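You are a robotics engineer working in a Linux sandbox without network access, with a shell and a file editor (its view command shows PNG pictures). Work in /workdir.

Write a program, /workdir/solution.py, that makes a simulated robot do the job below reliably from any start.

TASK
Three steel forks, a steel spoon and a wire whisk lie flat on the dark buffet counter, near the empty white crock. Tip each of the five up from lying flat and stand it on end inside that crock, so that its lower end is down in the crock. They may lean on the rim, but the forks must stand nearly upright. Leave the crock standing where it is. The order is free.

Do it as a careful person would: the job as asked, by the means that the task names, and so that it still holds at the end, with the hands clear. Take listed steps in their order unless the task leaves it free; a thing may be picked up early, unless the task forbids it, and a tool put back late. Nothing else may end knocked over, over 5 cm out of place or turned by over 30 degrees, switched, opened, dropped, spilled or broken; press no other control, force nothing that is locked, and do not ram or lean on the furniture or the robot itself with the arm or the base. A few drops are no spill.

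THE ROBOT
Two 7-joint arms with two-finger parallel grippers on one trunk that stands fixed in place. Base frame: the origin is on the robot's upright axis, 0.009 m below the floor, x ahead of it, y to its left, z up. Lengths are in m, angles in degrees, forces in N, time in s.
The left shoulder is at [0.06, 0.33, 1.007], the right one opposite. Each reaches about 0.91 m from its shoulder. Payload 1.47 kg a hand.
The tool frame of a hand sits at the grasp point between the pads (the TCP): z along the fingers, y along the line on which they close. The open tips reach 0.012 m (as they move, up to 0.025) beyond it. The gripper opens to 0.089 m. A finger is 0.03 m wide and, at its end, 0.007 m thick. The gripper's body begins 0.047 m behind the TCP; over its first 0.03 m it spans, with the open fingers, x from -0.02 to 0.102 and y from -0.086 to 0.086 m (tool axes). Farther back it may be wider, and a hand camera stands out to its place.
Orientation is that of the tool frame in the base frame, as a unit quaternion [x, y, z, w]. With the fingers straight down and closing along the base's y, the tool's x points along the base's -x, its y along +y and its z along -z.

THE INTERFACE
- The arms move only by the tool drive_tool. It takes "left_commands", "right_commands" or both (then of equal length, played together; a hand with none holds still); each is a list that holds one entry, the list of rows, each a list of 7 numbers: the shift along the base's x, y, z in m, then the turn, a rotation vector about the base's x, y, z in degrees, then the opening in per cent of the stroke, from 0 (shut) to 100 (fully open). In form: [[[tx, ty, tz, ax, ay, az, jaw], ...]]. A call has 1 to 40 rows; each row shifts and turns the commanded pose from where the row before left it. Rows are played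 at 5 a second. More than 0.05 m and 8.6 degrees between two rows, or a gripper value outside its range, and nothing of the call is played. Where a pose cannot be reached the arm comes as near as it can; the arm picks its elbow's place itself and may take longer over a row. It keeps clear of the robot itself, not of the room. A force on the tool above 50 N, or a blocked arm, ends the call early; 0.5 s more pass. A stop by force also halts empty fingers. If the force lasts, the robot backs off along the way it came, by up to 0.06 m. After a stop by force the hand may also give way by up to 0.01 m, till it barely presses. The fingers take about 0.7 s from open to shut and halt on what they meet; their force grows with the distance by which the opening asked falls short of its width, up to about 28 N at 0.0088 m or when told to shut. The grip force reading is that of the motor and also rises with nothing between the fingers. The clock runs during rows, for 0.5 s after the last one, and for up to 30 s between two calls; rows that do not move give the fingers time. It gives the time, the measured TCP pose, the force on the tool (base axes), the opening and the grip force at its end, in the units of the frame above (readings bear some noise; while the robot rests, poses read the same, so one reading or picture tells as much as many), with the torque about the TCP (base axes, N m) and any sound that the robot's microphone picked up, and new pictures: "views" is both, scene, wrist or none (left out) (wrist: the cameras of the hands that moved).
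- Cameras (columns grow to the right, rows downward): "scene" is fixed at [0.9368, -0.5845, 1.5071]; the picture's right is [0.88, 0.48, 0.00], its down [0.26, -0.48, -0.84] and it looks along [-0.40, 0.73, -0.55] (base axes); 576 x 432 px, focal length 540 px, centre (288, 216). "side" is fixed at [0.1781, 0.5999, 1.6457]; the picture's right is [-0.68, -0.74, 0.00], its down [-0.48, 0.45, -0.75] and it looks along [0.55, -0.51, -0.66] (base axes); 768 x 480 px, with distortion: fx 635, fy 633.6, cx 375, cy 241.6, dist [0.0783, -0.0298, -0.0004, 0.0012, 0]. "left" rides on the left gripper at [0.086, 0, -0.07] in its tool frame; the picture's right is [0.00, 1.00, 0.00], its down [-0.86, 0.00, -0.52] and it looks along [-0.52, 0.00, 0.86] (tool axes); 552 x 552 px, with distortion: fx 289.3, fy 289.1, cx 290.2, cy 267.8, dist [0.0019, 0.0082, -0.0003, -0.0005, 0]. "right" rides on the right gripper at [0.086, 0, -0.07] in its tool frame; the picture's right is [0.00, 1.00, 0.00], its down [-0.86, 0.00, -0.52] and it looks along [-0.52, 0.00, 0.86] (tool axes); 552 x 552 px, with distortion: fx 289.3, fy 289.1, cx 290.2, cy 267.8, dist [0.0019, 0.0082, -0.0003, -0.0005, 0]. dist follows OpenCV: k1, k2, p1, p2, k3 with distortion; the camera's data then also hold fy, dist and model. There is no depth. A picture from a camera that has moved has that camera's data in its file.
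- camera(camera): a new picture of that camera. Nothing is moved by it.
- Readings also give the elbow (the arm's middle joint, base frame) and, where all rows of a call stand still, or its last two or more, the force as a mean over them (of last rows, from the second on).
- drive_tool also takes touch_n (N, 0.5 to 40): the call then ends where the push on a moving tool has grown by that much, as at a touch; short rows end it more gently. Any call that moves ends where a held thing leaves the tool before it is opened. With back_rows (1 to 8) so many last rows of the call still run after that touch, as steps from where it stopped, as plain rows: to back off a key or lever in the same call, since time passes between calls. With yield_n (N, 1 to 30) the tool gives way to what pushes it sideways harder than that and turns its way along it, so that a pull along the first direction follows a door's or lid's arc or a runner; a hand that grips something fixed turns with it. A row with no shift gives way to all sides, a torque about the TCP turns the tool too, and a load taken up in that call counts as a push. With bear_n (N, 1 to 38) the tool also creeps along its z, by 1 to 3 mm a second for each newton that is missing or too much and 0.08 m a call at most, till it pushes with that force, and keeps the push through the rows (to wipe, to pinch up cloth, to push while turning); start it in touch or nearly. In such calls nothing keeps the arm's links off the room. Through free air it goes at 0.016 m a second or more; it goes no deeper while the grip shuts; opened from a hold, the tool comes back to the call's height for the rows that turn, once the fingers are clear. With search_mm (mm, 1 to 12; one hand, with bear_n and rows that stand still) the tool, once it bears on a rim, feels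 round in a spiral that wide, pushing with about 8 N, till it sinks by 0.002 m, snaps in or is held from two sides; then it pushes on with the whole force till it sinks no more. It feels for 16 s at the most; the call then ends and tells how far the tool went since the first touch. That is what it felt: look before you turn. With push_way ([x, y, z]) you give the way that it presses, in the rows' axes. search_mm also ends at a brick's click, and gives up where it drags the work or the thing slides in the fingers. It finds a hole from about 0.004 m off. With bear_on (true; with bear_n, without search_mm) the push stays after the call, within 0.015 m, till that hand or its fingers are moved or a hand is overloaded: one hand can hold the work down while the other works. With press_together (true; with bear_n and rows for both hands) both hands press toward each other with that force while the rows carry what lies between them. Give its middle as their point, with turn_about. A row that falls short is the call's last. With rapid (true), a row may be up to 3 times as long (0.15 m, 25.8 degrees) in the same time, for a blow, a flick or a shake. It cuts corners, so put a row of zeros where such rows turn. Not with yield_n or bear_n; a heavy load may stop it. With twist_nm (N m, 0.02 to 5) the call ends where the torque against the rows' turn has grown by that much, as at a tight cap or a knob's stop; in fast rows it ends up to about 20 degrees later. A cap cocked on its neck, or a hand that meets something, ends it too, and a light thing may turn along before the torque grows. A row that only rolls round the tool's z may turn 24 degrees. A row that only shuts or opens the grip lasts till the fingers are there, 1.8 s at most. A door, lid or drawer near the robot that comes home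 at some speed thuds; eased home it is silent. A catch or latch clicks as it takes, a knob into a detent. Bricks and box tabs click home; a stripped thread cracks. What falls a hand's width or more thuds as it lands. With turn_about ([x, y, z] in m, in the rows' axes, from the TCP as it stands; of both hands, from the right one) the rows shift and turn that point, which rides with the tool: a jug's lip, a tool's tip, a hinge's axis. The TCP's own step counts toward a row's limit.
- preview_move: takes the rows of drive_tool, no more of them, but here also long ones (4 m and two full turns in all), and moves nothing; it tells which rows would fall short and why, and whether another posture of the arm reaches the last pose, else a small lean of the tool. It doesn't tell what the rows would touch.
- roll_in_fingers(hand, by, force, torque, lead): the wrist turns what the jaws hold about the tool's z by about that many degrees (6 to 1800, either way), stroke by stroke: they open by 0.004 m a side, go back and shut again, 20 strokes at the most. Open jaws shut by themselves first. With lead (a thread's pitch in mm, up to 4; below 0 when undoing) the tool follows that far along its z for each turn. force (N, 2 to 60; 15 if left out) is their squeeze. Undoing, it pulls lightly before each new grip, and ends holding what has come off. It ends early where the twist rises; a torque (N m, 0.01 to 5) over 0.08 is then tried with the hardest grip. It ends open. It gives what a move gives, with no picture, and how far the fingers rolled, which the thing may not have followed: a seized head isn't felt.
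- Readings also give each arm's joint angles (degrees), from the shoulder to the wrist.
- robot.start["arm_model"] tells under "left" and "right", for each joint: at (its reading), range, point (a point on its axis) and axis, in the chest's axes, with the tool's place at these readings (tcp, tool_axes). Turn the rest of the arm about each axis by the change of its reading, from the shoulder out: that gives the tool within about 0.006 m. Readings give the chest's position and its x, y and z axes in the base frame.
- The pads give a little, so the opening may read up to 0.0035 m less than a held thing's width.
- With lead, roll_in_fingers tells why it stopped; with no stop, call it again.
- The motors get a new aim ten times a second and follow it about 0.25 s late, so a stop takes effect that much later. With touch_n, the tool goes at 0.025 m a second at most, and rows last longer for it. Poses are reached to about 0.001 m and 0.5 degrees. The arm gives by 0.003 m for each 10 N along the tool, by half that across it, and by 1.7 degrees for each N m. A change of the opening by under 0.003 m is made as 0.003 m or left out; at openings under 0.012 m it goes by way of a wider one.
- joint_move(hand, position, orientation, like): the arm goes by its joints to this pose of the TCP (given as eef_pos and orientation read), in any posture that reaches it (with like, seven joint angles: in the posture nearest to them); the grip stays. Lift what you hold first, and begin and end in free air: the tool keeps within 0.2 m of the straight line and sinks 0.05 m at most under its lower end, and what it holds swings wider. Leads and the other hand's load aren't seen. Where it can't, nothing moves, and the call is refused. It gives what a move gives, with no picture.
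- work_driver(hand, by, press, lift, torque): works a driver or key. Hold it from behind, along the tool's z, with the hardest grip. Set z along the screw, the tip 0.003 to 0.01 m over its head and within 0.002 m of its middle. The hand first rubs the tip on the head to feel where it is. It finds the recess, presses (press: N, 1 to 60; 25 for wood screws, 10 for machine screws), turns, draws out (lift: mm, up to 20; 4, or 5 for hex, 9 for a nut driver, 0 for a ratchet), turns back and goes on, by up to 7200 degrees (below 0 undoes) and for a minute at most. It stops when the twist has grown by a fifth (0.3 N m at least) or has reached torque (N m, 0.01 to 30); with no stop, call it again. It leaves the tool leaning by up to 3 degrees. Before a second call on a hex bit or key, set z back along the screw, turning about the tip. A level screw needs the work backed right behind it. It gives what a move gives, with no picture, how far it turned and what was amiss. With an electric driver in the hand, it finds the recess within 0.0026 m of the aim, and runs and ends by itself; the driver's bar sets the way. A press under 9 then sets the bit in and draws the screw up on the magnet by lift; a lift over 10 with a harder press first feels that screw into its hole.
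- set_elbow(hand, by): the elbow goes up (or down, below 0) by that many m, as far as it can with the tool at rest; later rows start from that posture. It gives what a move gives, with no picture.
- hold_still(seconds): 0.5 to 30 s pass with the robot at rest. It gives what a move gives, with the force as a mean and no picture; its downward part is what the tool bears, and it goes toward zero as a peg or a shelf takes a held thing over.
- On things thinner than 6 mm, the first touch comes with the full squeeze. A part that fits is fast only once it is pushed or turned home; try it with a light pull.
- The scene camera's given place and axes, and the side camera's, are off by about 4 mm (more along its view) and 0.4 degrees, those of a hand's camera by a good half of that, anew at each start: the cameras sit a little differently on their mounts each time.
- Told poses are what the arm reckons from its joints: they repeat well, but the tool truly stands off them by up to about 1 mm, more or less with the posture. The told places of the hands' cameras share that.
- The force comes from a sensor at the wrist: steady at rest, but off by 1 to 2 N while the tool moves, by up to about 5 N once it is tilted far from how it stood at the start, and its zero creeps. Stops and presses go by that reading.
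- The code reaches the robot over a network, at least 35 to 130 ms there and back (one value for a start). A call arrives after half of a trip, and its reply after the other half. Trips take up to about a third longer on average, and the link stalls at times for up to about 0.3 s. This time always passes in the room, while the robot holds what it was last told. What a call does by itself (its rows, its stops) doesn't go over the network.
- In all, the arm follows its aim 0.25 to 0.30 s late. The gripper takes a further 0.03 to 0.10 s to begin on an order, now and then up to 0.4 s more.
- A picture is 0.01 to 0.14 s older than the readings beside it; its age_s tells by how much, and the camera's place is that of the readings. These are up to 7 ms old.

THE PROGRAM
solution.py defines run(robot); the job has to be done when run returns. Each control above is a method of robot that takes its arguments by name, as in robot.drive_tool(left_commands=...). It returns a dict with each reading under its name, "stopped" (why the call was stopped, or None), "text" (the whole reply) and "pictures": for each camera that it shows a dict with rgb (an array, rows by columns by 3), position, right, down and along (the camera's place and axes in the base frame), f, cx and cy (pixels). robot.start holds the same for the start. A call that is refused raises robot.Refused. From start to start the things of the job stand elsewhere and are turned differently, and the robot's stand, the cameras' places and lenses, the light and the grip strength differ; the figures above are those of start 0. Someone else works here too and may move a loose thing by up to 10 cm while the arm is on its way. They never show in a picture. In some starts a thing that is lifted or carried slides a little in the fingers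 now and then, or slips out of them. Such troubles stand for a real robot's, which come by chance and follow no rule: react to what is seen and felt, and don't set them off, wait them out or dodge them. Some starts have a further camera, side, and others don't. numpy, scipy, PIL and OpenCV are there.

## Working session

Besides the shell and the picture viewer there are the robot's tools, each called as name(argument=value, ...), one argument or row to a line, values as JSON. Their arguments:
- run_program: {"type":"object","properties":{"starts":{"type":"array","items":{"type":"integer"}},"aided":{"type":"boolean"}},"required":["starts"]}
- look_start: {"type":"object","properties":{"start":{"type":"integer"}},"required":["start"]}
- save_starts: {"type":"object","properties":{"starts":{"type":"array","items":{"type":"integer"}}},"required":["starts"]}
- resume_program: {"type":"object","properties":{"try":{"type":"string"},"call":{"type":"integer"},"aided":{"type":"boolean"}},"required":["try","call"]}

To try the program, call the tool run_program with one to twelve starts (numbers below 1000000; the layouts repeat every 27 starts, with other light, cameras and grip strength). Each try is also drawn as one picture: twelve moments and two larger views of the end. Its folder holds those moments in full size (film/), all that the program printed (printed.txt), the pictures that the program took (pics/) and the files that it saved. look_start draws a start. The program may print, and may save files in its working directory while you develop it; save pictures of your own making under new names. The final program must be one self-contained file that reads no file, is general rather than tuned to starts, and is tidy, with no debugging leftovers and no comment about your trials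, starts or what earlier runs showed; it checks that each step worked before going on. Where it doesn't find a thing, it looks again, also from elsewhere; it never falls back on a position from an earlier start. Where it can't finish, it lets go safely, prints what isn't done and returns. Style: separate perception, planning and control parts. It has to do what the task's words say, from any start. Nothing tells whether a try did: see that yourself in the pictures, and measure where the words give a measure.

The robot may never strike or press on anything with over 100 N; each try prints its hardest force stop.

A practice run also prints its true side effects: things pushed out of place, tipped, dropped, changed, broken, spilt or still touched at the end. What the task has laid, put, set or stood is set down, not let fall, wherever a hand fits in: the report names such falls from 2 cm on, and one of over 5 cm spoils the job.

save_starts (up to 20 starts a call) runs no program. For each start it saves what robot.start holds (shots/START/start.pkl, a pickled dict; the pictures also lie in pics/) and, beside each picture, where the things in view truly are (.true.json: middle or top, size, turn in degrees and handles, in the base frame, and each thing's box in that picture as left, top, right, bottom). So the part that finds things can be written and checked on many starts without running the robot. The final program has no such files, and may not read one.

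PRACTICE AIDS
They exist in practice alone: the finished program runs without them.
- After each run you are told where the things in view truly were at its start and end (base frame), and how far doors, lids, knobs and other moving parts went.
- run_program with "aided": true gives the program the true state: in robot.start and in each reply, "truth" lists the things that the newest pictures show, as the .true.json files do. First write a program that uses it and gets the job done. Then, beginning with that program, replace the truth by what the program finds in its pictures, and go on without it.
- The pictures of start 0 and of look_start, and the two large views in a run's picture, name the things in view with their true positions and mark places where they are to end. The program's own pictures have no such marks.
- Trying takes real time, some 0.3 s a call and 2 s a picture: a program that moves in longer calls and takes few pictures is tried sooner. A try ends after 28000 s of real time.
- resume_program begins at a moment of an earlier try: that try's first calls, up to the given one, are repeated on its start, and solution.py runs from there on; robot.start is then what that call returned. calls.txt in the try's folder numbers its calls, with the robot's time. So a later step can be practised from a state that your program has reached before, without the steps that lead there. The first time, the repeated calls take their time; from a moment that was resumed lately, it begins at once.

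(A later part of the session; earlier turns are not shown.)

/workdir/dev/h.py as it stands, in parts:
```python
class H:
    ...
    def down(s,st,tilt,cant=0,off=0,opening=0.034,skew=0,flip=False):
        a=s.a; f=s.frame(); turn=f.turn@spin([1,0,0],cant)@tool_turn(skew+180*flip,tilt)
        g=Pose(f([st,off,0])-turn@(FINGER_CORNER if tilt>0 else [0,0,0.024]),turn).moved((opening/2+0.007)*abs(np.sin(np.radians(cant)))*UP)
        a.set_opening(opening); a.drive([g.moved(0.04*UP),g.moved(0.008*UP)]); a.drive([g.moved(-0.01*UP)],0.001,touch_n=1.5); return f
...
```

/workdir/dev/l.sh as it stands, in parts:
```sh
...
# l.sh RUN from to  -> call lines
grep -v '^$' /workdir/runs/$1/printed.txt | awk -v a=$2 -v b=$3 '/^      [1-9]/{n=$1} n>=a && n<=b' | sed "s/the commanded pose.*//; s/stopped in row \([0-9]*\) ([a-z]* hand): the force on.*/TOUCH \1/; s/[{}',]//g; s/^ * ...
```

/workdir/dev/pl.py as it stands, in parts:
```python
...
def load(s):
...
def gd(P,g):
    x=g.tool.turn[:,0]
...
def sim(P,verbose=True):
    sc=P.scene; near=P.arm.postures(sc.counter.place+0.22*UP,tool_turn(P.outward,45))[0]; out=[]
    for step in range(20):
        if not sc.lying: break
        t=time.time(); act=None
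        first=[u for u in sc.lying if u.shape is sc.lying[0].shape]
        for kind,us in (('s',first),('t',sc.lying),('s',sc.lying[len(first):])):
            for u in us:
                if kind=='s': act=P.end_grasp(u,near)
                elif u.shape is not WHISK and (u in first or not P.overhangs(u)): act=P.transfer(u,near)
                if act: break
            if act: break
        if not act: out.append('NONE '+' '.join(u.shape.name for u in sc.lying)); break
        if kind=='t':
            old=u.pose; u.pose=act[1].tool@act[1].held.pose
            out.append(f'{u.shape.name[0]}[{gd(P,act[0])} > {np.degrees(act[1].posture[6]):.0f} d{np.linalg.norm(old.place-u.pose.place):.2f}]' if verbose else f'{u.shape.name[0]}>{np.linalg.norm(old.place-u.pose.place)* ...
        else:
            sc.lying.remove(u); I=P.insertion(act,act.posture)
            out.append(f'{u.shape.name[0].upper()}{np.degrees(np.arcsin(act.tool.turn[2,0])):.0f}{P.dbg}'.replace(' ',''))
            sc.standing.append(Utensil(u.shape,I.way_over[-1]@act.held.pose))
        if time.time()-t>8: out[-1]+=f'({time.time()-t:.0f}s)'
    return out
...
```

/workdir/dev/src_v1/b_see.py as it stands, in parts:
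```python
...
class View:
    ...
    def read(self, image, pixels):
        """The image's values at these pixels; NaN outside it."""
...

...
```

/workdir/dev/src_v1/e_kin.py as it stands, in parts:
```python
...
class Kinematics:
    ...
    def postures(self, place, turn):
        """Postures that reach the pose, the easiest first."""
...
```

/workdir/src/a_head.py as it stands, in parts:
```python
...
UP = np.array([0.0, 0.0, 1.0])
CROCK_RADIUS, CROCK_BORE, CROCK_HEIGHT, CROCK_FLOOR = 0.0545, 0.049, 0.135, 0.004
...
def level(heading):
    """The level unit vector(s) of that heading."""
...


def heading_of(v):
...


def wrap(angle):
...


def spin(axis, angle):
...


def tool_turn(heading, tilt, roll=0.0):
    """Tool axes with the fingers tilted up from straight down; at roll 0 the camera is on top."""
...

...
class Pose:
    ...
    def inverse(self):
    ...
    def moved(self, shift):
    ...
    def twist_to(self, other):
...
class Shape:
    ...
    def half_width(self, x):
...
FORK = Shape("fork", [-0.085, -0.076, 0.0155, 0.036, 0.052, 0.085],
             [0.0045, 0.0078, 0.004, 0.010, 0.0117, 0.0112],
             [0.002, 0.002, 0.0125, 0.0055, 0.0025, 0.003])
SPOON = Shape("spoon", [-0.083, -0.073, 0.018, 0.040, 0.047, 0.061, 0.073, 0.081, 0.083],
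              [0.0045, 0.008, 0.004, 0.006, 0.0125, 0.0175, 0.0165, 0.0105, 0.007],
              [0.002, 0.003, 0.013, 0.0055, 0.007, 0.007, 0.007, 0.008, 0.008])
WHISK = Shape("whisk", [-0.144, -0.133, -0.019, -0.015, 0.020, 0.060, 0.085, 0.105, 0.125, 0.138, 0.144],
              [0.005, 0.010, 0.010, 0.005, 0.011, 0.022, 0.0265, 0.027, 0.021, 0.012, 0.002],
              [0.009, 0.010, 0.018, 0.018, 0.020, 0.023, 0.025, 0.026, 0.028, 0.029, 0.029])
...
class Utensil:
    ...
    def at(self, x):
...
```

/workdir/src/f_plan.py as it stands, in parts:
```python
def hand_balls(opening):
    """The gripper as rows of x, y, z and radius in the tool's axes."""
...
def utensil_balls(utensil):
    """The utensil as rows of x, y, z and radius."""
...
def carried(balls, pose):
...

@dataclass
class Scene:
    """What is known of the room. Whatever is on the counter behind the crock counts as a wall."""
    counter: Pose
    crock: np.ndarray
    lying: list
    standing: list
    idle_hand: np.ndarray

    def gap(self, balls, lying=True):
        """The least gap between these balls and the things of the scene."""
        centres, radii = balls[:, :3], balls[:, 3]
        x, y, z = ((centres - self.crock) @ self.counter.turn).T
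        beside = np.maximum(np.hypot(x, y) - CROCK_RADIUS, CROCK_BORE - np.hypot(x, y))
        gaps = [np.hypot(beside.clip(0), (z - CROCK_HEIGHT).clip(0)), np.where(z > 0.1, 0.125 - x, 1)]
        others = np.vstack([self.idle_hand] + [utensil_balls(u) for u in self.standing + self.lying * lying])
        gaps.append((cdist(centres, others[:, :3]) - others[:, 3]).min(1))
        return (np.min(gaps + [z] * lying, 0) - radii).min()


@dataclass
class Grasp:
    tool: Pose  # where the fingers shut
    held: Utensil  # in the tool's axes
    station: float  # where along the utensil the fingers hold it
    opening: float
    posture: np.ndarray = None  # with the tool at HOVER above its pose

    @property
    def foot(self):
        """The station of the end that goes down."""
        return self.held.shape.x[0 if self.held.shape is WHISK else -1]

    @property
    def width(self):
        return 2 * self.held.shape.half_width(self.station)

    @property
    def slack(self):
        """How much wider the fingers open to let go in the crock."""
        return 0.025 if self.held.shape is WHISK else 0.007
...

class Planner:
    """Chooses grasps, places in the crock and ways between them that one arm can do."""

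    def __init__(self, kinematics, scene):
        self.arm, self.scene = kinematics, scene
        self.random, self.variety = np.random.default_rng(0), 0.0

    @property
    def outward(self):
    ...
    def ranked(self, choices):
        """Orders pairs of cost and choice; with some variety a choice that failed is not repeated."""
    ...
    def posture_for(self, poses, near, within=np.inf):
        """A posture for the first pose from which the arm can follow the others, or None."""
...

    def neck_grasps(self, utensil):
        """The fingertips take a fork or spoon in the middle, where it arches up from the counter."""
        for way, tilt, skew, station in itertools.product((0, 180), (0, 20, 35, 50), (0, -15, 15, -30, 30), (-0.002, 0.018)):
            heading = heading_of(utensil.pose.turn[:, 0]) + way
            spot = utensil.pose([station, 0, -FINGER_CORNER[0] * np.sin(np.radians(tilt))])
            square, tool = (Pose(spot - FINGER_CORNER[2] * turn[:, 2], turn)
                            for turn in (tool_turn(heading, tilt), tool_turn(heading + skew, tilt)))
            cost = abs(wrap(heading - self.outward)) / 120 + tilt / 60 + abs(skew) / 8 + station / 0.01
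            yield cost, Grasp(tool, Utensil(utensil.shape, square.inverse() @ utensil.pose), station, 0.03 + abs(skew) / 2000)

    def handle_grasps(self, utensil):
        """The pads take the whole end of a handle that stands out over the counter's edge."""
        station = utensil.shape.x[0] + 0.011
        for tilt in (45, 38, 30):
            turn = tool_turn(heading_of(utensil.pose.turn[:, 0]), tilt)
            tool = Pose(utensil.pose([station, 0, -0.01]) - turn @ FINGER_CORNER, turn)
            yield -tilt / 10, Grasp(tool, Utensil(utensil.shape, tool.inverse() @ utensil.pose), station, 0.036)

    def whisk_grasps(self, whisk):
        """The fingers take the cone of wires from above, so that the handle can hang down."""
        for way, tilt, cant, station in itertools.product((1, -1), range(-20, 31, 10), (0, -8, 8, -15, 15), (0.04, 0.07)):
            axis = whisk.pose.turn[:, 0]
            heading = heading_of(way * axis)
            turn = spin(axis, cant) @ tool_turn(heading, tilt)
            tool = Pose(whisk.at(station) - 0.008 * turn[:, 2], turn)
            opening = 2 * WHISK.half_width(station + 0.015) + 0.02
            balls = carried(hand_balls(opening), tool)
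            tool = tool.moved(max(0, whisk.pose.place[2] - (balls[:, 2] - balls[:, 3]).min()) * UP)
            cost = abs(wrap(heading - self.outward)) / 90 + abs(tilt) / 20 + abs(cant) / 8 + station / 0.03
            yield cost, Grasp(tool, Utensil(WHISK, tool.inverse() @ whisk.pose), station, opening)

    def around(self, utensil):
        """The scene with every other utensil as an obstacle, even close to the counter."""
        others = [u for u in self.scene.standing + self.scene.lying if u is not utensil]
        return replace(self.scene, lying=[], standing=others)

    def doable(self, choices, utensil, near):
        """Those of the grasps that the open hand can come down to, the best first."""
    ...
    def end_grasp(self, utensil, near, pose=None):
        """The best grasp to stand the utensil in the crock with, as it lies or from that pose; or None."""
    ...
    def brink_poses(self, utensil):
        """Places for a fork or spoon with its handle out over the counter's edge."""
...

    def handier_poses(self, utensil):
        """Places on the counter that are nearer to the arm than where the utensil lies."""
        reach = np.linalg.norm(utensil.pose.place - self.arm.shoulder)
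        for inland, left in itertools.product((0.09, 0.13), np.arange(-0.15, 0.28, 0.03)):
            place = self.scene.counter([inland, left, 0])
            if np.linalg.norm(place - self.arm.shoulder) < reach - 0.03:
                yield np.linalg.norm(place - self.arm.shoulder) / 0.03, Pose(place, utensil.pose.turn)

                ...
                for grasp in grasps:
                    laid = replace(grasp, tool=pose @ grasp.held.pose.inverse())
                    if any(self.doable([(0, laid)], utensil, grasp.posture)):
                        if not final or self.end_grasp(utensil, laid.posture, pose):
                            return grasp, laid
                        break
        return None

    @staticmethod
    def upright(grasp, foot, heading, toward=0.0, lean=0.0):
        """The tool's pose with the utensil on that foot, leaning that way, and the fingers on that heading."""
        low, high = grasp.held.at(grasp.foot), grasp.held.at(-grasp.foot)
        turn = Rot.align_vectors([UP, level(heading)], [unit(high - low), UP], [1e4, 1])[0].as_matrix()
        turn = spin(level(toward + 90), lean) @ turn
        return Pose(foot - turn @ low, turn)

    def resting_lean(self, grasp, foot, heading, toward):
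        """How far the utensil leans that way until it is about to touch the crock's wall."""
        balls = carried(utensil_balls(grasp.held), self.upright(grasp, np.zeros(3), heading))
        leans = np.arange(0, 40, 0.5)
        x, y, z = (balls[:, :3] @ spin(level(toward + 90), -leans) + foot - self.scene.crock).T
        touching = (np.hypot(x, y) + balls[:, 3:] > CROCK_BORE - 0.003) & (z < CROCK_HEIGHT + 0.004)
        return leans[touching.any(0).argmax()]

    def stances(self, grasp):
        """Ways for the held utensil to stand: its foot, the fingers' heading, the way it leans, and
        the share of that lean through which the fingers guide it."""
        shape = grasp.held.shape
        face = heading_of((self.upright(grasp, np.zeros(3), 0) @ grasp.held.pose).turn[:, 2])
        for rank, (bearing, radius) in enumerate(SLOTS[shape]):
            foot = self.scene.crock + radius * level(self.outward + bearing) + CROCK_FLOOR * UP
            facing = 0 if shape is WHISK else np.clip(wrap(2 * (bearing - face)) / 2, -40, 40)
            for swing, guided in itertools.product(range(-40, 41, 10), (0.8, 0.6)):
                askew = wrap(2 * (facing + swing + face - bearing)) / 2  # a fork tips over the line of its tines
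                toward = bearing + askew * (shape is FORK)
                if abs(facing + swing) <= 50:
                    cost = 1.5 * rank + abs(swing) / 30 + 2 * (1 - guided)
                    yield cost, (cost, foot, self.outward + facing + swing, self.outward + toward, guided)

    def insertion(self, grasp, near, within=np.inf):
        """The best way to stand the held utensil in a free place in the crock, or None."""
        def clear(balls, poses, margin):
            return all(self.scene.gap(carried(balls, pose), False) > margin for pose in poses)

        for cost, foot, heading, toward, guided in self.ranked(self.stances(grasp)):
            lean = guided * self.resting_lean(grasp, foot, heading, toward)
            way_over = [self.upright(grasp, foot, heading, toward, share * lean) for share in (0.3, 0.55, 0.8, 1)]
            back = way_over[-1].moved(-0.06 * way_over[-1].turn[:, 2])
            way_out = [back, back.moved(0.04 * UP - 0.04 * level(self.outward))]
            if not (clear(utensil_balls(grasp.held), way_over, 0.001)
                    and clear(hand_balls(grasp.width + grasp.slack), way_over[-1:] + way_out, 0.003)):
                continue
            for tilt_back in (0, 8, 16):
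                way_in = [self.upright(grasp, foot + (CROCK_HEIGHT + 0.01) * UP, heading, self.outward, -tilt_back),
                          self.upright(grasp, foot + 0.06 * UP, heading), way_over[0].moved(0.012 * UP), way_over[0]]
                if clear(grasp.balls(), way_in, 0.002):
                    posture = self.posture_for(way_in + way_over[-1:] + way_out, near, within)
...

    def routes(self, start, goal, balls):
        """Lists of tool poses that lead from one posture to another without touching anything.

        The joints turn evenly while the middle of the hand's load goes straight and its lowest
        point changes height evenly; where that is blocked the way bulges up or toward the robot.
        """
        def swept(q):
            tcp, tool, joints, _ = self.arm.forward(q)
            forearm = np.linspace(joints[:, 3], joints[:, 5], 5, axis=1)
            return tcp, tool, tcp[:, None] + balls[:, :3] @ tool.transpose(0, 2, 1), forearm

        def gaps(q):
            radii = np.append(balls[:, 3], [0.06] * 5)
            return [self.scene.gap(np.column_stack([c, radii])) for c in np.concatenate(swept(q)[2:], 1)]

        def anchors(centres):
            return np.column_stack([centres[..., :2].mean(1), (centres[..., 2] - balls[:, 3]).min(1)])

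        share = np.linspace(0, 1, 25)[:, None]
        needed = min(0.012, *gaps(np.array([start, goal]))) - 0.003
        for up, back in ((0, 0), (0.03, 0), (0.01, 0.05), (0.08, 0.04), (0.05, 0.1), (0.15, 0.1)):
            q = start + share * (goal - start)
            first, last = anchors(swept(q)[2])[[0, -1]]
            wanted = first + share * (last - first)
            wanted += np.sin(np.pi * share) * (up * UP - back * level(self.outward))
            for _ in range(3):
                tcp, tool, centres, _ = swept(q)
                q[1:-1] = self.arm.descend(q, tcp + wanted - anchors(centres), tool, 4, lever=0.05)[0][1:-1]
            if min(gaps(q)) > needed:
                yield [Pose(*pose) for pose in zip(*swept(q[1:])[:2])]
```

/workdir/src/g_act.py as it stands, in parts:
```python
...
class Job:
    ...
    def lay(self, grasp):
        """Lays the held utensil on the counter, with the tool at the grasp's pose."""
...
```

View /workdir/dev/m.png

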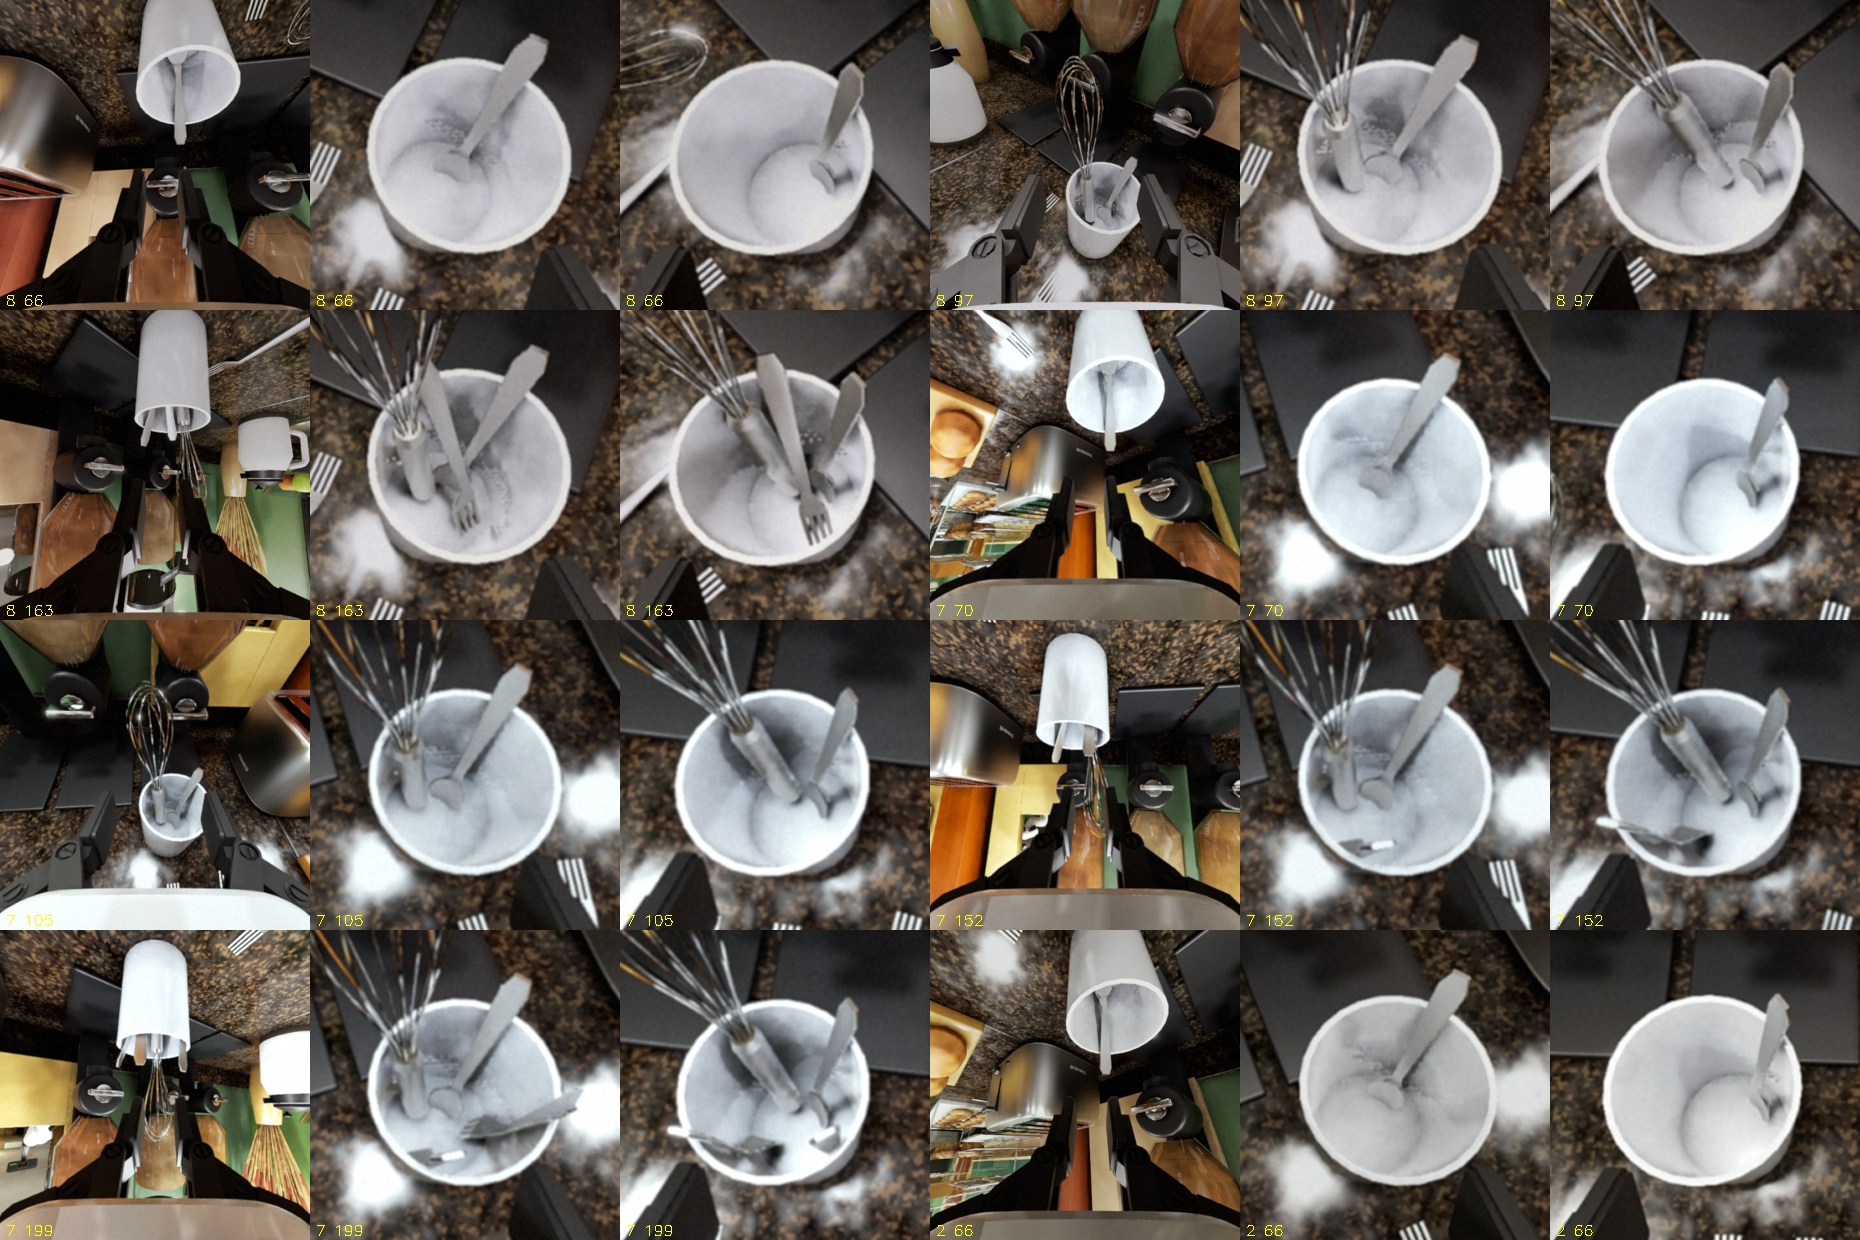

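```bash
cd /workdir && for r in 019_start0 019_start16 019_start2; do echo == $r; grep -v '^$' runs/$r/printed.txt | grep -B12 -A3 -E 'Trying again: (stopped.*left the tool|the fingers missed)' | sed "s/the commanded pose.*//; s/stopped in row \([0-9]*\) ([a-z]* hand): the force on.*/TOUCH \1/; s/[{}',]//g; s/^ *0 *>/   >/; s/^      //; s/ q \[[^]]*\]//" | cut -c1-150; done
```

```text
== 019_start0
20 drive l views: wrist t 37.6 [0.7055 -0.1167 0.9144] F [0.1 -0.2 0.0] w 0.03  
21 drive l touch_n: 3 t 40.0 [0.7051 -0.1168 0.8932] F [-0.2 -0.2 0.0] w 0.03  
22 drive l touch_n: 1.5 t 42.5 [0.7053 -0.1169 0.8864] F [0.5 -0.4 1.2] w 0.03  TOUCH 10
23 drive l bear_n: 2 t 44.8 [0.7065 -0.1167 0.8865] F [-0.2 -0.3 2.6] w 0.0112  
   > sp [0.724 -0.111 0.866] y19 t0
24 drive l  t 46.0 [0.7063 -0.1164 0.8878] F [-0.2 -0.1 -0.6] w 0.0112  
   > sp [0.724 -0.11 0.868] y19 t0
25 drive l  t 47.4 [0.7068 -0.1169 0.9179] F [-0.2 -0.2 -0.8] w 0.0112  
   > sp [0.724 -0.111 0.897] y19 t0
# pick s [0.724 -0.11 0.859] 20 s0.73 aim 0.82 st -0.002 w 0.0112
27 drive l  t 49.3 [0.6485 -0.085 0.9161] F [-0.2 0.3 0.1] w 0.0  stopped in row 7 (left hand): the held thing left the tool; 
   > sp [0.662 -0.088 0.864] y17 t2
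Trying again: stopped in row 7 (left hand): the held thing left the tool; 
28 drive l  t 51.2 [0.6488 -0.0849 0.916] F [0.0 0.1 -0.1] w 0.0887  
30 drive l  t 55.1 [0.6226 0.2775 1.0797] F [-0.2 0.2 -0.2] w 0.0887  
31 drive l views: wrist t 55.9 [0.6227 0.2773 1.0794] F [-0.2 0.2 -0.3] w 0.0887  
--
41 drive l touch_n: 5 t 75.9 [0.5942 -0.1055 0.9073] F [-0.1 0.1 0.0] w 0.0355  
42 drive l views: wrist t 76.7 [0.5942 -0.1056 0.9078] F [-0.3 0.1 0.1] w 0.0355  
43 drive l touch_n: 3 t 78.7 [0.5947 -0.1065 0.8775] F [-0.1 -0.1 -0.1] w 0.0355  
44 drive l  t 80.3 [0.5948 -0.1065 0.8777] F [-0.2 -0.1 0.3] w 0.0167  
   > sp [0.662 -0.087 0.864] y16 t2
45 drive l  t 81.6 [0.5946 -0.106 0.8819] F [-0.2 0.1 -0.5] w 0.0167  
   > sp [0.662 -0.087 0.868] y16 t2
46 drive l  t 83.0 [0.5938 -0.1072 0.9076] F [-0.1 0.0 -0.6] w 0.0167  
   > sp [0.661 -0.088 0.894] y16 t2
# pick s [0.662 -0.086 0.859] 17 s0.76 aim 0.81 st -0.072 w 0.0167
48 drive l  t 85.6 [0.6357 -0.0755 0.9637] F [0.0 0.0 -0.3] w 0.0  stopped in row 9 (left hand): the held thing left the tool; 
   > sp [0.672 -0.073 0.865] y31 t1
Trying again: stopped in row 9 (left hand): the held thing left the tool; 
49 drive l  t 87.4 [0.6359 -0.0752 0.9636] F [-0.3 0.0 -0.2] w 0.0887  
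51 drive l  t 91.8 [0.6227 0.277 1.0795] F [-0.3 0.1 -0.1] w 0.0887  
52 drive l views: wrist t 92.6 [0.6228 0.2768 1.0793] F [0.0 0.0 -0.2] w 0.0887  
== 019_start16
169 drive l views: wrist t 301.4 [0.6346 0.2358 0.909] F [0.3 0.2 0.4] w 0.0299  
170 drive l touch_n: 3 t 303.7 [0.6343 0.2341 0.8886] F [0.3 0.5 0.7] w 0.0299  
171 drive l touch_n: 1.5 t 306.8 [0.6342 0.2343 0.8793] F [0.1 0.3 0.8] w 0.0299  TOUCH 12
172 drive l bear_n: 2 t 309.1 [0.6339 0.2346 0.8794] F [0.0 0.4 1.1] w 0.0113  
   > fo [0.63 0.234 0.861] y-169 t0
173 drive l  t 310.3 [0.6347 0.2345 0.8824] F [0.0 0.5 -0.1] w 0.0113  
   > fo [0.631 0.234 0.864] y-169 t0
174 drive l  t 311.7 [0.6335 0.2344 0.9104] F [0.2 0.4 0.1] w 0.0113  
   > fo [0.629 0.234 0.892] y-169 t0
# pick f [0.632 0.234 0.855] -169 s0.77 aim 0.89 st -0.002 w 0.0113
176 drive l  t 315.9 [0.6055 0.2361 0.9138] F [0.2 0.4 1.0] w 0.0  stopped in row 18 (left hand): the held thing left the tool; 
   > fo [0.627 0.229 0.862] y48 t1
Trying again: stopped in row 18 (left hand): the held thing left the tool; 
177 drive l  t 317.7 [0.6054 0.236 0.9139] F [0.1 0.3 1.0] w 0.0888  
179 drive l  t 322.5 [0.4959 0.4706 1.0751] F [-0.5 0.1 1.0] w 0.0888  
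180 drive l views: wrist t 323.3 [0.496 0.4704 1.0749] F [-0.6 0.1 1.1] w 0.0888  
== 019_start2
# confirm [108 -40 141 5 8] dz 0 s[-4  4  0] t81 | w[-8 -9  2] t82 | f[ 5 -6  2] t98
146 drive l  t 244.9 [0.6383 0.1606 0.9397] F [-0.2 0.0 -0.3] w 0.0888  
147 drive l  t 246.5 [0.6381 0.1601 0.9395] F [0.1 0.2 -0.4] w 0.0296  
148 drive l touch_n: 5 t 248.2 [0.6383 0.1603 0.9103] F [0.1 0.1 -0.1] w 0.0296  
149 drive l views: wrist t 249.0 [0.6382 0.1603 0.9104] F [0.1 0.1 -0.3] w 0.0296  
150 drive l touch_n: 3 t 251.2 [0.6383 0.1613 0.8883] F [0.3 -0.1 -0.2] w 0.0296  
   > fo [0.673 0.213 0.862] y-8 t0
151 drive l touch_n: 1.5 t 254.0 [0.638 0.1612 0.8799] F [0.4 -0.1 0.0] w 0.0296  TOUCH 11
152 drive l bear_n: 2 t 255.9 [0.6382 0.1613 0.8794] F [0.2 -0.2 0.3] w 0.0  
153 drive l  t 257.1 [0.6381 0.1614 0.8827] F [0.3 -0.2 -0.4] w 0.0  
154 drive l  t 258.6 [0.6381 0.1614 0.8828] F [0.3 -0.1 -0.4] w 0.03  
155 drive l  t 259.8 [0.638 0.1615 0.9227] F [-0.1 0.0 -0.4] w 0.03  
Trying again: the fingers missed the fork
156 drive l  t 261.6 [0.638 0.1615 0.9229] F [-0.1 -0.1 -0.5] w 0.0888  
158 drive l  t 264.8 [0.5621 0.3593 1.0758] F [0.2 0.1 -0.5] w 0.0888  
159 drive l views: wrist t 265.6 [0.5622 0.3591 1.0758] F [0.3 0.2 -0.6] w 0.0888  
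--
170 drive l views: wrist t 284.1 [0.6636 0.2137 0.9142] F [-0.1 0.5 -0.6] w 0.0296  
171 drive l touch_n: 3 t 286.4 [0.664 0.2143 0.8922] F [0.1 0.4 -0.6] w 0.0296  
172 drive l touch_n: 1.5 t 289.0 [0.6636 0.2149 0.8837] F [-0.1 0.1 -0.3] w 0.0296  TOUCH 11
173 drive l bear_n: 2 t 291.2 [0.6645 0.2146 0.8836] F [-0.3 -0.3 2.3] w 0.0112  
   > fo [0.674 0.213 0.862] y-8 t0
174 drive l  t 292.4 [0.6639 0.215 0.8866] F [-0.1 0.6 -0.7] w 0.0112  
   > fo [0.673 0.214 0.865] y-8 t0
175 drive l  t 293.7 [0.6647 0.2142 0.9139] F [0.2 0.2 -0.9] w 0.0112  
   > fo [0.674 0.213 0.892] y-8 t0
# pick f [0.674 0.213 0.856] -8 s0.86 aim 0.82 st -0.002 w 0.0112
177 drive l  t 295.3 [0.6078 0.197 0.9142] F [0.2 0.6 -0.4] w 0.0  stopped in row 5 (left hand): the held thing left the tool; 
   > fo [0.634 0.205 0.862] y-7 t1
Trying again: stopped in row 5 (left hand): the held thing left the tool; 
178 drive l  t 297.0 [0.6079 0.1971 0.9142] F [0.2 0.4 -0.4] w 0.0884  
180 drive l  t 299.9 [0.5622 0.3588 1.0762] F [-0.1 0.1 -0.1] w 0.0888  
181 drive l views: wrist t 300.6 [0.5624 0.3589 1.076] F [0.0 0.1 -0.1] w 0.0888  
```

```bash
cd /workdir && cp -r src dev/src_v2 && python3 - <<'E'
import re
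s=open('src/f_plan.py').read()
def sub(a,b):
    global s
    assert s.count(a)==1,(a,s.count(a)); s=s.replace(a,b)
def between(a,b,new):
    global s
    i=s.index(a); j=s.index(b,i) if b else len(s); s=s[:i]+new+s[j:]
between('    def gap(self','@dataclass\nclass Grasp','''    def gap(self, balls, lying=True, give=0.0):
        """The least gap between these balls and the things of the scene; utensils may give a little."""
        centres, radii = balls[:, :3], balls[:, 3]
        x, y, z = ((centres - self.crock) @ self.counter.turn).T
        beside = np.maximum(np.hypot(x, y) - CROCK_RADIUS, CROCK_BORE - np.hypot(x, y))
        gaps = [np.hypot(beside.clip(0), (z - CROCK_HEIGHT).clip(0)), np.where(z > 0.1, self.depth - x, 1)]
        others = np.vstack([self.idle_hand] + [utensil_balls(u) for u in self.standing + self.lying * lying])
        gaps.append((cdist(centres, others[:, :3]) - others[:, 3]).min(1) + give)
        return (np.min(gaps + [z] * lying, 0) - radii).min()


'''.replace('self.depth','0.125'))
between('@dataclass\nclass Grasp','class Planner','''@dataclass
class Grasp:
    tool: Pose  # where the fingers shut
    held: Utensil  # in the tool's axes
    station: float  # where along the utensil the fingers hold it
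    opening: float
    grounded: bool = False  # the fingertips shut along the counter
    posture: np.ndarray = None  # with the tool at HOVER above its pose

    @property
    def foot(self):
        """The station of the end that goes down."""
        return self.held.shape.x[0 if self.held.shape is WHISK else -1]

    @property
    def width(self):
        return 2 * self.held.shape.half_width(self.station)

    @property
    def by_wires(self):
        return self.held.shape is WHISK and self.station > 0

    @property
    def slack(self):
        """How much wider the fingers open to let go in the crock."""
        return 0.025 if self.by_wires else 0.007

    def balls(self):
        return np.vstack([hand_balls(self.width), utensil_balls(self.held)])


@dataclass
class Insertion:
    way_in: list  # tool poses from above the rim to the crock's floor
    way_over: list  # from there toward the rim
    way_out: list
    standing: Utensil  # as it comes to rest
    posture: np.ndarray  # at the first pose
    cost: float


HOVER = 0.06
SAME_POSTURE = 2.0  # no joint differs by more between postures with the wrist wound the same way
FINGER_CORNER = np.array([-0.015, 0.0, 0.024])
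BRINK = -0.045  # the station of a fork or spoon that is laid on the counter's edge
# Where on the rim each kind leans, by choice: bearings from the far side toward the left.
RESTS = {SPOON: (-45, -65, -25, 60, -110, 180), WHISK: (45, 65, 20, 0, -45),
         FORK: (125, -125, 180, 137, -137, 170, -170, 112, -112, 155, -155)}
# How far from there its foot is set.
RUNS = {SPOON: 0.027, WHISK: 0.037, FORK: 0.02}


''')
between('    def neck_grasps','    def handle_grasps','''    def tip_grasps(self, utensil, ways, tilts, stations):
        """The fingertips go down to the counter on both sides of the utensil; first choices first."""
        for way, tilt, skew, station in itertools.product(ways, tilts, (0, -15, 15, -30, 30), stations):
            heading = heading_of(utensil.pose.turn[:, 0]) + way
            spot = utensil.pose([station, 0, -FINGER_CORNER[0] * np.sin(np.radians(tilt))])
            square, tool = (Pose(spot - FINGER_CORNER[2] * turn[:, 2], turn)
                            for turn in (tool_turn(heading, tilt), tool_turn(heading + skew, tilt)))
            opening = 2 * utensil.shape.half_width(station) + 0.021 + abs(skew) / 2000
            cost = abs(wrap(heading - self.outward)) / 120 + tilts.index(tilt) / 3 + abs(skew) / 8
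            yield (cost + 2 * stations.index(station),
                   Grasp(tool, Utensil(utensil.shape, square.inverse() @ utensil.pose), station, opening, True))

    def middle_grasps(self, utensil):
        """Grasps near the point of balance, where forks and spoons also arch up from the counter."""
        stations = (-0.05, -0.08) if utensil.shape is WHISK else (-0.002, 0.018)
        return self.tip_grasps(utensil, (0, 180), (0, 20, 35, 50), stations)

''')
between('    def whisk_grasps','    def around','''    def whisk_grasps(self, whisk):
        """The fingers slant onto the top of the handle from over the wires, or take the cone of wires."""
        yield from self.tip_grasps(whisk, (180,), (35, 28, 45), (-0.025,))
        axis = whisk.pose.turn[:, 0]
        for tilt, cant, station in itertools.product(range(-20, 31, 10), (0, -8, 8, -15, 15), (0.04, 0.07)):
            turn = spin(axis, cant) @ tool_turn(heading_of(axis), tilt)
            tool = Pose(whisk.at(station) - 0.008 * turn[:, 2], turn)
            opening = 2 * WHISK.half_width(station + 0.015) + 0.02
            balls = carried(hand_balls(opening), tool)
            tool = tool.moved(max(0, whisk.pose.place[2] - (balls[:, 2] - balls[:, 3]).min()) * UP)
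            cost = abs(wrap(heading_of(axis) - self.outward)) / 90 + abs(tilt) / 20 + abs(cant) / 8 + station / 0.03
            yield cost, Grasp(tool, Utensil(WHISK, tool.inverse() @ whisk.pose), station, opening)

''')
between('    def handier_poses','    @staticmethod','''    def lengthwise_poses(self, whisk):
        """Places for the whisk at which it points toward the arm or away from it."""
        counter = self.scene.counter
        for inland, left, swing in itertools.product((0.13, 0.16), (0.14, 0.18, 0.22, 0.26), (0, 25, -25, 180, 155, -155)):
            pose = Pose(counter([inland, left, 0]), spin(UP, swing) @ counter.turn)
            yield np.linalg.norm(pose.place - whisk.pose.place) / 0.05 + abs(whisk.pose.twist_to(pose)[2]) / 40, pose

    def handier_poses(self, utensil):
        """Places on the counter that are nearer to the arm than where the utensil lies."""
        reach = np.linalg.norm(utensil.pose.place - self.arm.shoulder)
        for inland, left in itertools.product((0.005, 0.045), np.arange(-0.15, 0.28, 0.03)):
            place = self.scene.counter([utensil.shape.x[-1] + inland, left, 0])
            if np.linalg.norm(place - self.arm.shoulder) < reach - 0.03:
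                yield np.linalg.norm(place - self.arm.shoulder) / 0.03, Pose(place, utensil.pose.turn)

    def transfer(self, utensil, near):
        """The grasps with which the utensil is taken up and laid where its end is easier to take, or None."""
        grasps = list(itertools.islice(self.doable(self.middle_grasps(utensil), utensil, near), 6))
        ready = self.lengthwise_poses(utensil) if utensil.shape is WHISK else self.brink_poses(utensil)
        for choices, final in ((ready, True), (self.handier_poses(utensil), False)):
            for pose in self.ranked(choices):
                if self.around(utensil).gap(utensil_balls(Utensil(utensil.shape, pose)), False) < 0.02:
                    continue
                for grasp in grasps:
                    laid = replace(grasp, tool=pose @ grasp.held.pose.inverse())
                    if any(self.doable([(0, laid)], utensil, grasp.posture)):
                        if not final or self.end_grasp(utensil, laid.posture, pose):
                            return grasp, laid
                        break
        return None

''')
between('    def resting_lean','    def routes','''    def resting_lean(self, grasp, foot, heading, toward):
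        """How far the utensil leans that way until it touches the crock's wall."""
        balls = carried(utensil_balls(grasp.held), self.upright(grasp, np.zeros(3), heading))
        leans = np.arange(0, 40, 0.25)
        x, y, z = (balls[:, :3] @ spin(level(toward + 90), -leans) + foot - self.scene.crock).T
        touching = (np.hypot(x, y) + balls[:, 3:] > CROCK_BORE) & (z < CROCK_HEIGHT + 0.004)
        return leans[touching.any(0).argmax()]

    def stances(self, grasp):
        """Ways for the held utensil to stand: its foot, the fingers' heading, the way it leans, the
        share of that lean through which the fingers guide it, and how far others may have to give."""
        shape = grasp.held.shape
        face = heading_of((self.upright(grasp, np.zeros(3), 0) @ grasp.held.pose).turn[:, 2])
        for (rank, bearing), heading in itertools.product(enumerate(RESTS[shape]), range(-50, 51, 10)):
            askew = 0 if shape is WHISK else wrap(2 * (heading + face - bearing)) / 2
            toward = self.outward + bearing + askew * (shape is FORK)  # a fork tips over the line of its tines
            foot = self.at_crock(*CROCK_BORE * level(bearing)[:2], CROCK_FLOOR)
            foot = foot - (RUNS[shape] + 0.007 * abs(np.tan(np.radians(toward - self.outward - bearing)))) * level(toward)
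            for guided, give in itertools.product((0.75, 0.55), (0, 0.004, 0.008)):
                cost = rank + abs(askew) / 20 + abs(heading) / 30 + 3 * (1 - guided) + give / 0.0005
                if abs(askew) <= 40:
                    yield cost, (cost, foot, self.outward + heading, toward, guided, give)

    def insertion(self, grasp, near, within=np.inf):
        """The best way to stand the held utensil in a free place in the crock, or None."""
        def clear(balls, poses, margin):
            return all(self.scene.gap(carried(balls, pose), False, give) > margin for pose in poses)

        out_of_reach = set()
        for cost, foot, heading, toward, guided, give in self.ranked(self.stances(grasp)):
            lean = self.resting_lean(grasp, foot, heading, toward)
            way_over = [self.upright(grasp, foot, heading, toward, share * guided * lean) for share in (0.3, 0.65, 1)]
            back = way_over[-1].moved(-0.06 * way_over[-1].turn[:, 2])
            way_out = [back, back.moved(0.04 * UP - 0.04 * level(self.outward))]
            if not (clear(utensil_balls(grasp.held), way_over, 0.001)
                    and clear(hand_balls(grasp.width + grasp.slack), way_over[-1:] + way_out, 0.003)):
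                continue
            for tilt_back in (0, 8, 16):
                way_in = [self.upright(grasp, foot + (CROCK_HEIGHT + 0.01) * UP, heading, self.outward, -tilt_back),
                          self.upright(grasp, foot + 0.06 * UP, heading), way_over[0].moved(0.012 * UP), way_over[0]]
                if (*foot, heading, tilt_back) not in out_of_reach and clear(grasp.balls(), way_in, 0.002):
                    posture = self.posture_for(way_in + way_over[-1:] + way_out, near, within)
                    if posture is not None:
                        self.dbg = np.round([heading_of(foot + 0.02 * level(toward) - self.scene.crock) - self.outward, heading - self.outward, lean, 100 * guided, tilt_back, 1e3 * give]).astype(int).tolist()
                        rest = self.upright(grasp, foot, heading, toward, lean) @ grasp.held.pose
                        return Insertion(way_in, way_over[1:], way_out, Utensil(grasp.held.shape, rest), posture, cost)
                    out_of_reach.add((*foot, heading, tilt_back))
        return None

    def at_crock(self, ahead, left, up):
        return self.scene.crock + spin(UP, self.outward) @ [ahead, left, up]

    def tipping_poses(self, grasp, heading):
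        """Poses with the held utensil on end just over the counter, near where it lay."""
        middle = grasp.tool(grasp.held.pose.place)
        if grasp.by_wires:  # the counter bears the handle meanwhile, or it would turn in the fingers
            return [self.upright(grasp, middle + 0.004 * UP - back * level(self.outward), heading, heading, lean)
                    for lean in (15, 30) for back in (0.02, 0.06, -0.02, 0.1)]
        left = (middle - self.scene.crock) @ level(self.outward + 90)
        return [self.upright(grasp, self.at_crock(ahead, side, up), heading)
                for up in (0.03, 0.075) for ahead in (-0.12, -0.16) for side in (np.clip(left, -0.08, 0.15), -0.08)]

    def peering_poses(self, left):
        """Poses from which the hand's camera looks over the rim into the crock."""
        return [Pose(self.at_crock(ahead, left, up), tool_turn(self.outward - 200 * left, tilt))
                for ahead in (-0.14, -0.18) for up in (0.22, 0.27) for tilt in (55, 45)]

''')
sub('''bulges up or toward the robot.''','''bulges up, aside or toward the robot.''')
sub('''        for up, back in ((0, 0), (0.03, 0), (0.01, 0.05), (0.08, 0.04), (0.05, 0.1), (0.15, 0.1)):
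''','''        bulges = itertools.product((0, -0.05, -0.1, -0.16), (0, 0.06, -0.06, 0.12, -0.12), (0, 0.03, 0.08, 0.15))
        for bulge in sorted(bulges, key=np.linalg.norm):
''')
sub('(up * UP - back * level(self.outward))','(spin(UP, self.outward) @ bulge)')
open('src/f_plan.py','w').write(s)
E
sed -i "s/elif u.shape is not WHISK and (u in first or not P.overhangs(u))/elif u in first or (u.shape is not WHISK and not P.overhangs(u))/; s/sc.standing.append(Utensil(u.shape,I.way_over\[-1\]@act.held.pose))/sc.standing.append(I.standing)/; s/{u.shape.name\[0\].upper()}/{'C' if act.by_wires else u.shape.name[0].upper()}/" dev/pl.py; sed -i "s/out.append(f'{'C' if/out.append(f'{\"C\" if/" dev/pl.py
(timeout 570 python3 dev/pl.py $(seq 0 2 26) > /tmp/a.txt &  timeout 570 python3 dev/pl.py $(seq 1 2 25) > /tmp/b.txt; wait); sort -n /tmp/a.txt /tmp/b.txt
```

```text
0 s>6 S38[-45,-10,10,55,8,0] C0[45,0,13,75,0,0] f>7 F38[180,0,6,75,8,0] f>2 F38[121,-20,6,75,8,0] f>3 F38[-121,20,6,75,8,0]
1 s>6 S38[-45,-40,12,75,8,0] C0[45,0,13,75,0,0] f>6 F38[125,-50,6,75,8,0] f>3 F45[180,0,6,75,8,0] f>2 F38[-125,50,6,75,8,0]
2 s>10 S45[-45,-40,12,75,8,0] C0[45,0,13,75,0,0] f>3 F45[125,-50,6,75,8,0] f>2 F30[180,0,6,55,0,0] f>4 F45[-125,50,6,75,8,0]
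3 s>10 S45[-45,-40,12,75,0,0] C0[45,0,13,75,0,0] f>4 F45[125,-50,6,75,0,0] f>5 F45[180,-10,6,75,0,0] f>10 F45[-125,50,6,75,0,0]
4 f>5 s>15 S45[-45,-40,12,75,0,0] C19[45,-20,13,75,16,0] F45[125,-50,6,75,0,0] f>2 F45[-180,-10,6,75,0,0] f>3 F45[-125,50,6,75,0,0]
5 s>5 S45[-45,-40,12,75,8,0] C0[45,0,13,75,0,0] f>5 F45[125,-50,6,75,8,0] f>5 F30[180,0,6,55,0,0] f>15 F45[-125,50,6,75,8,0]
6 s>4 S45[-45,-40,12,75,0,0] C0[45,0,13,75,0,0] f>4 F45[125,-50,6,75,8,0] f>5 F30[180,0,6,55,0,0] f>6 F45[-125,50,6,75,8,0]
7 s>5 S45[-45,-40,12,75,0,0] C0[45,0,13,75,0,0] f>5 F45[125,-50,6,75,0,0] f>2 F38[-180,0,6,75,0,0] f>3 F45[-125,50,6,75,0,0]
8 s>13 S45[-45,-40,12,75,0,0] C10[45,-20,13,75,0,0] f>5 F45[125,-50,6,75,0,0] f>2 F45[180,-10,6,75,0,0] f>13 F45[-125,50,6,75,0,0]
9 s>9 S45[-45,-40,12,75,0,0] C0[45,0,13,75,0,0] f>2 F45[125,-50,6,75,0,0] f>2 F38[180,0,6,75,0,0] f>3 F45[-125,50,6,75,0,0]
10 s>8 S45[-45,-40,12,75,0,0] C0[45,0,13,75,0,0] f>4 F45[125,-50,6,75,0,0] f>4 F45[180,-10,6,75,0,0] f>9 F45[-125,50,6,75,0,0]
11 s>12 S45[-45,-40,12,75,0,0] C0[45,0,13,75,0,0] f>9 F45[125,-50,6,75,0,0] f>3 F45[180,-10,6,75,0,0] f>3 F45[-125,50,6,75,0,0]
12 s>12 S38[-45,-40,12,75,0,0] C0[45,0,13,75,0,0] f>3 F45[125,-50,6,75,8,0] f>3 F38[180,0,6,75,0,0] f>3 F45[-125,50,6,75,8,0]
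13 s>33 S38[-45,-40,12,75,0,0] C0[45,0,13,75,0,0] f>3 F45[125,-50,6,75,8,0] f>2 F45[180,0,6,75,8,0] f>5 F45[-125,50,6,75,8,0]
14 s>3 S38[-45,-40,12,75,0,0] C20[45,-20,13,75,8,0] f>11 F45[125,-50,6,75,0,0] f>2 F45[180,-10,6,75,0,0] f>3 F45[-125,50,6,75,0,0]
15 s>2 S45[-45,-40,12,75,0,0] C0[45,0,13,75,0,0] f>9 F45[125,-50,6,75,0,0] f>3 F45[180,-10,6,75,0,0] f>3 F38[-125,50,6,75,0,0]
16 s>6 S45[-45,-40,12,75,0,0] C0[45,0,13,75,0,0] f>4 F45[125,-50,6,75,0,0] f>2 F45[180,-10,6,75,0,0] f>3 F45[-125,50,6,75,0,0]
17 s>8 S45[-45,-40,12,75,0,0] C0[45,0,13,75,0,0] f>8 F45[125,-50,6,75,0,0] f>3 F45[180,-10,6,75,0,0] f>3 F38[-125,50,6,75,0,0]
18 s>6 S45[-45,-40,12,75,0,0] C0[45,0,13,75,0,0] f>3 F45[125,-50,6,75,0,0] f>4 F45[180,-10,6,75,0,0] f>6 F45[-125,50,6,75,0,0]
19 s>12 S45[-45,-40,12,75,0,0] C0[45,0,13,75,0,0] f>3 F45[125,-50,6,75,0,0] f>3 F45[180,-10,6,75,0,0] f>3 F45[-125,50,6,75,0,0]
20 s>11 S45[-45,-40,12,75,0,0] C10[45,-20,13,75,16,0] f>3 F45[125,-50,6,75,0,0] f>3 F45[180,-10,6,75,0,0] f>3 F45[-125,50,6,75,0,0]
21 s>2 S38[-45,-40,12,75,0,0] C0[45,0,13,75,0,0] f>3 F45[125,-50,6,75,8,0] f>2 F38[180,0,6,75,0,0] f>3 F45[-125,50,6,75,8,0]
22 s>13 S38[-45,-40,12,75,0,0] C0[45,0,13,75,0,0] f>3 F45[125,-50,6,75,8,0] f>2 F38[180,0,6,75,0,0] f>7 F45[-125,50,6,75,8,0]
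23 s>6 S45[-45,-40,12,75,0,0] C0[45,0,13,75,0,0] f>2 F45[125,-50,6,75,0,0] f>2 F30[180,0,6,55,0,0] f>3 F45[-125,50,6,75,0,0]
24 s>10 S45[-45,-40,12,75,0,0] C0[45,0,13,75,0,0] f>12 F45[125,-50,6,75,8,0] f>3 F45[180,-10,6,75,0,0] f>6 F45[-125,50,6,75,0,0]
25 s>4 S45[-45,-40,12,75,0,0] C0[45,0,13,75,0,0] f>8 F45[125,-50,6,75,0,0] f>2 F38[180,0,6,75,8,0] f>3 F45[-125,50,6,75,0,0]
26 s>12 S45[-45,-40,12,75,0,0] C0[45,0,13,75,0,0] f>3 F45[125,-50,6,75,8,0] f>2 F30[180,0,6,55,0,0] f>3 F45[-125,50,6,75,8,0]
```

```bash
cd /workdir && sed -i 's/FORK: 0.02}/FORK: 0.023}/' src/f_plan.py && cat > dev/t1.py <<'E'
exec(open('dev/pl.py').read().split("if __name__")[0])
np.set_printoptions(precision=3,suppress=True,linewidth=200)
P=load(6); w=P.scene.lying[1]; near=P.arm.postures(P.scene.counter.place+0.22*UP,tool_turn(P.outward,45))[0]
for g in list(P.doable(P.whisk_grasps(w),w,near))[:3]:
    print(gd(P,g),g.station,g.held.pose.inverse()([0.015,0,0.024]))
    for cost,foot,heading,toward,guided,give in P.ranked(P.stances(g))[:10]:
        lean=guided*P.resting_lean(g,foot,heading,toward); last=P.upright(g,foot,heading,toward,lean)
        B=hand_balls(g.width+g.slack); G=[P.scene.gap(carried(b[None],last),False) for b in B]
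        print('  ',round(heading-P.outward),lean,round(min(G),4),B[np.argmin(G)])
E
python3 dev/t1.py
```

```text
hd -14 tl 35 j7 -57 -0.025 [-0.037  0.     0.017]
   0 9.5625 -0.0042 [-0.009  0.019  0.006  0.006]
   -10 9.5625 -0.0046 [-0.009  0.019  0.006  0.006]
   10 9.5625 -0.004 [-0.011  0.018  0.02   0.004]
   0 7.0125 -0.0039 [-0.011  0.018  0.02   0.004]
   -20 9.5625 -0.006 [ 0.009  0.019 -0.01   0.006]
   20 9.5625 -0.004 [-0.011  0.018  0.02   0.004]
   -10 7.0125 -0.004 [-0.011  0.018  0.02   0.004]
   10 7.0125 -0.0034 [-0.011  0.018  0.02   0.004]
   -30 9.5625 -0.006 [0.009 0.019 0.006 0.006]
   30 9.5625 -0.004 [-0.011  0.018  0.02   0.004]
hd -14 tl 28 j7 -46 -0.025 [-0.038 -0.     0.014]
   0 9.5625 -0.0054 [-0.009  0.019  0.006  0.006]
   -10 9.5625 -0.0058 [-0.009  0.019  0.006  0.006]
   10 9.5625 -0.0046 [-0.009  0.019  0.006  0.006]
   0 7.0125 -0.004 [-0.011  0.018  0.02   0.004]
   -20 9.5625 -0.006 [-0.009  0.019  0.006  0.006]
   20 9.5625 -0.004 [-0.011  0.018  0.02   0.004]
   -10 7.0125 -0.004 [-0.011  0.018  0.02   0.004]
   10 7.0125 -0.0035 [-0.011  0.018  0.02   0.004]
   -30 9.5625 -0.006 [-0.009  0.019  0.006  0.006]
   30 9.5625 -0.004 [-0.011  0.018  0.02   0.004]
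hd -14 tl 45 j7 -78 -0.025 [-0.036 -0.     0.021]
   0 9.5625 -0.004 [-0.011  0.018  0.02   0.004]
   -10 9.5625 -0.004 [-0.011  0.018  0.02   0.004]
   10 9.5625 -0.004 [-0.011  0.018  0.02   0.004]
   0 7.0125 -0.0038 [-0.011  0.018  0.02   0.004]
   -20 9.5625 -0.006 [0.009 0.019 0.006 0.006]
   20 9.5625 -0.004 [-0.011  0.018  0.02   0.004]
   -10 7.0125 -0.0039 [-0.011  0.018  0.02   0.004]
   10 7.0125 -0.0032 [-0.011  0.018  0.02   0.004]
   -30 9.5625 -0.006 [0.009 0.019 0.006 0.006]
   30 9.5625 -0.004 [-0.011  0.018  0.02   0.004]
```

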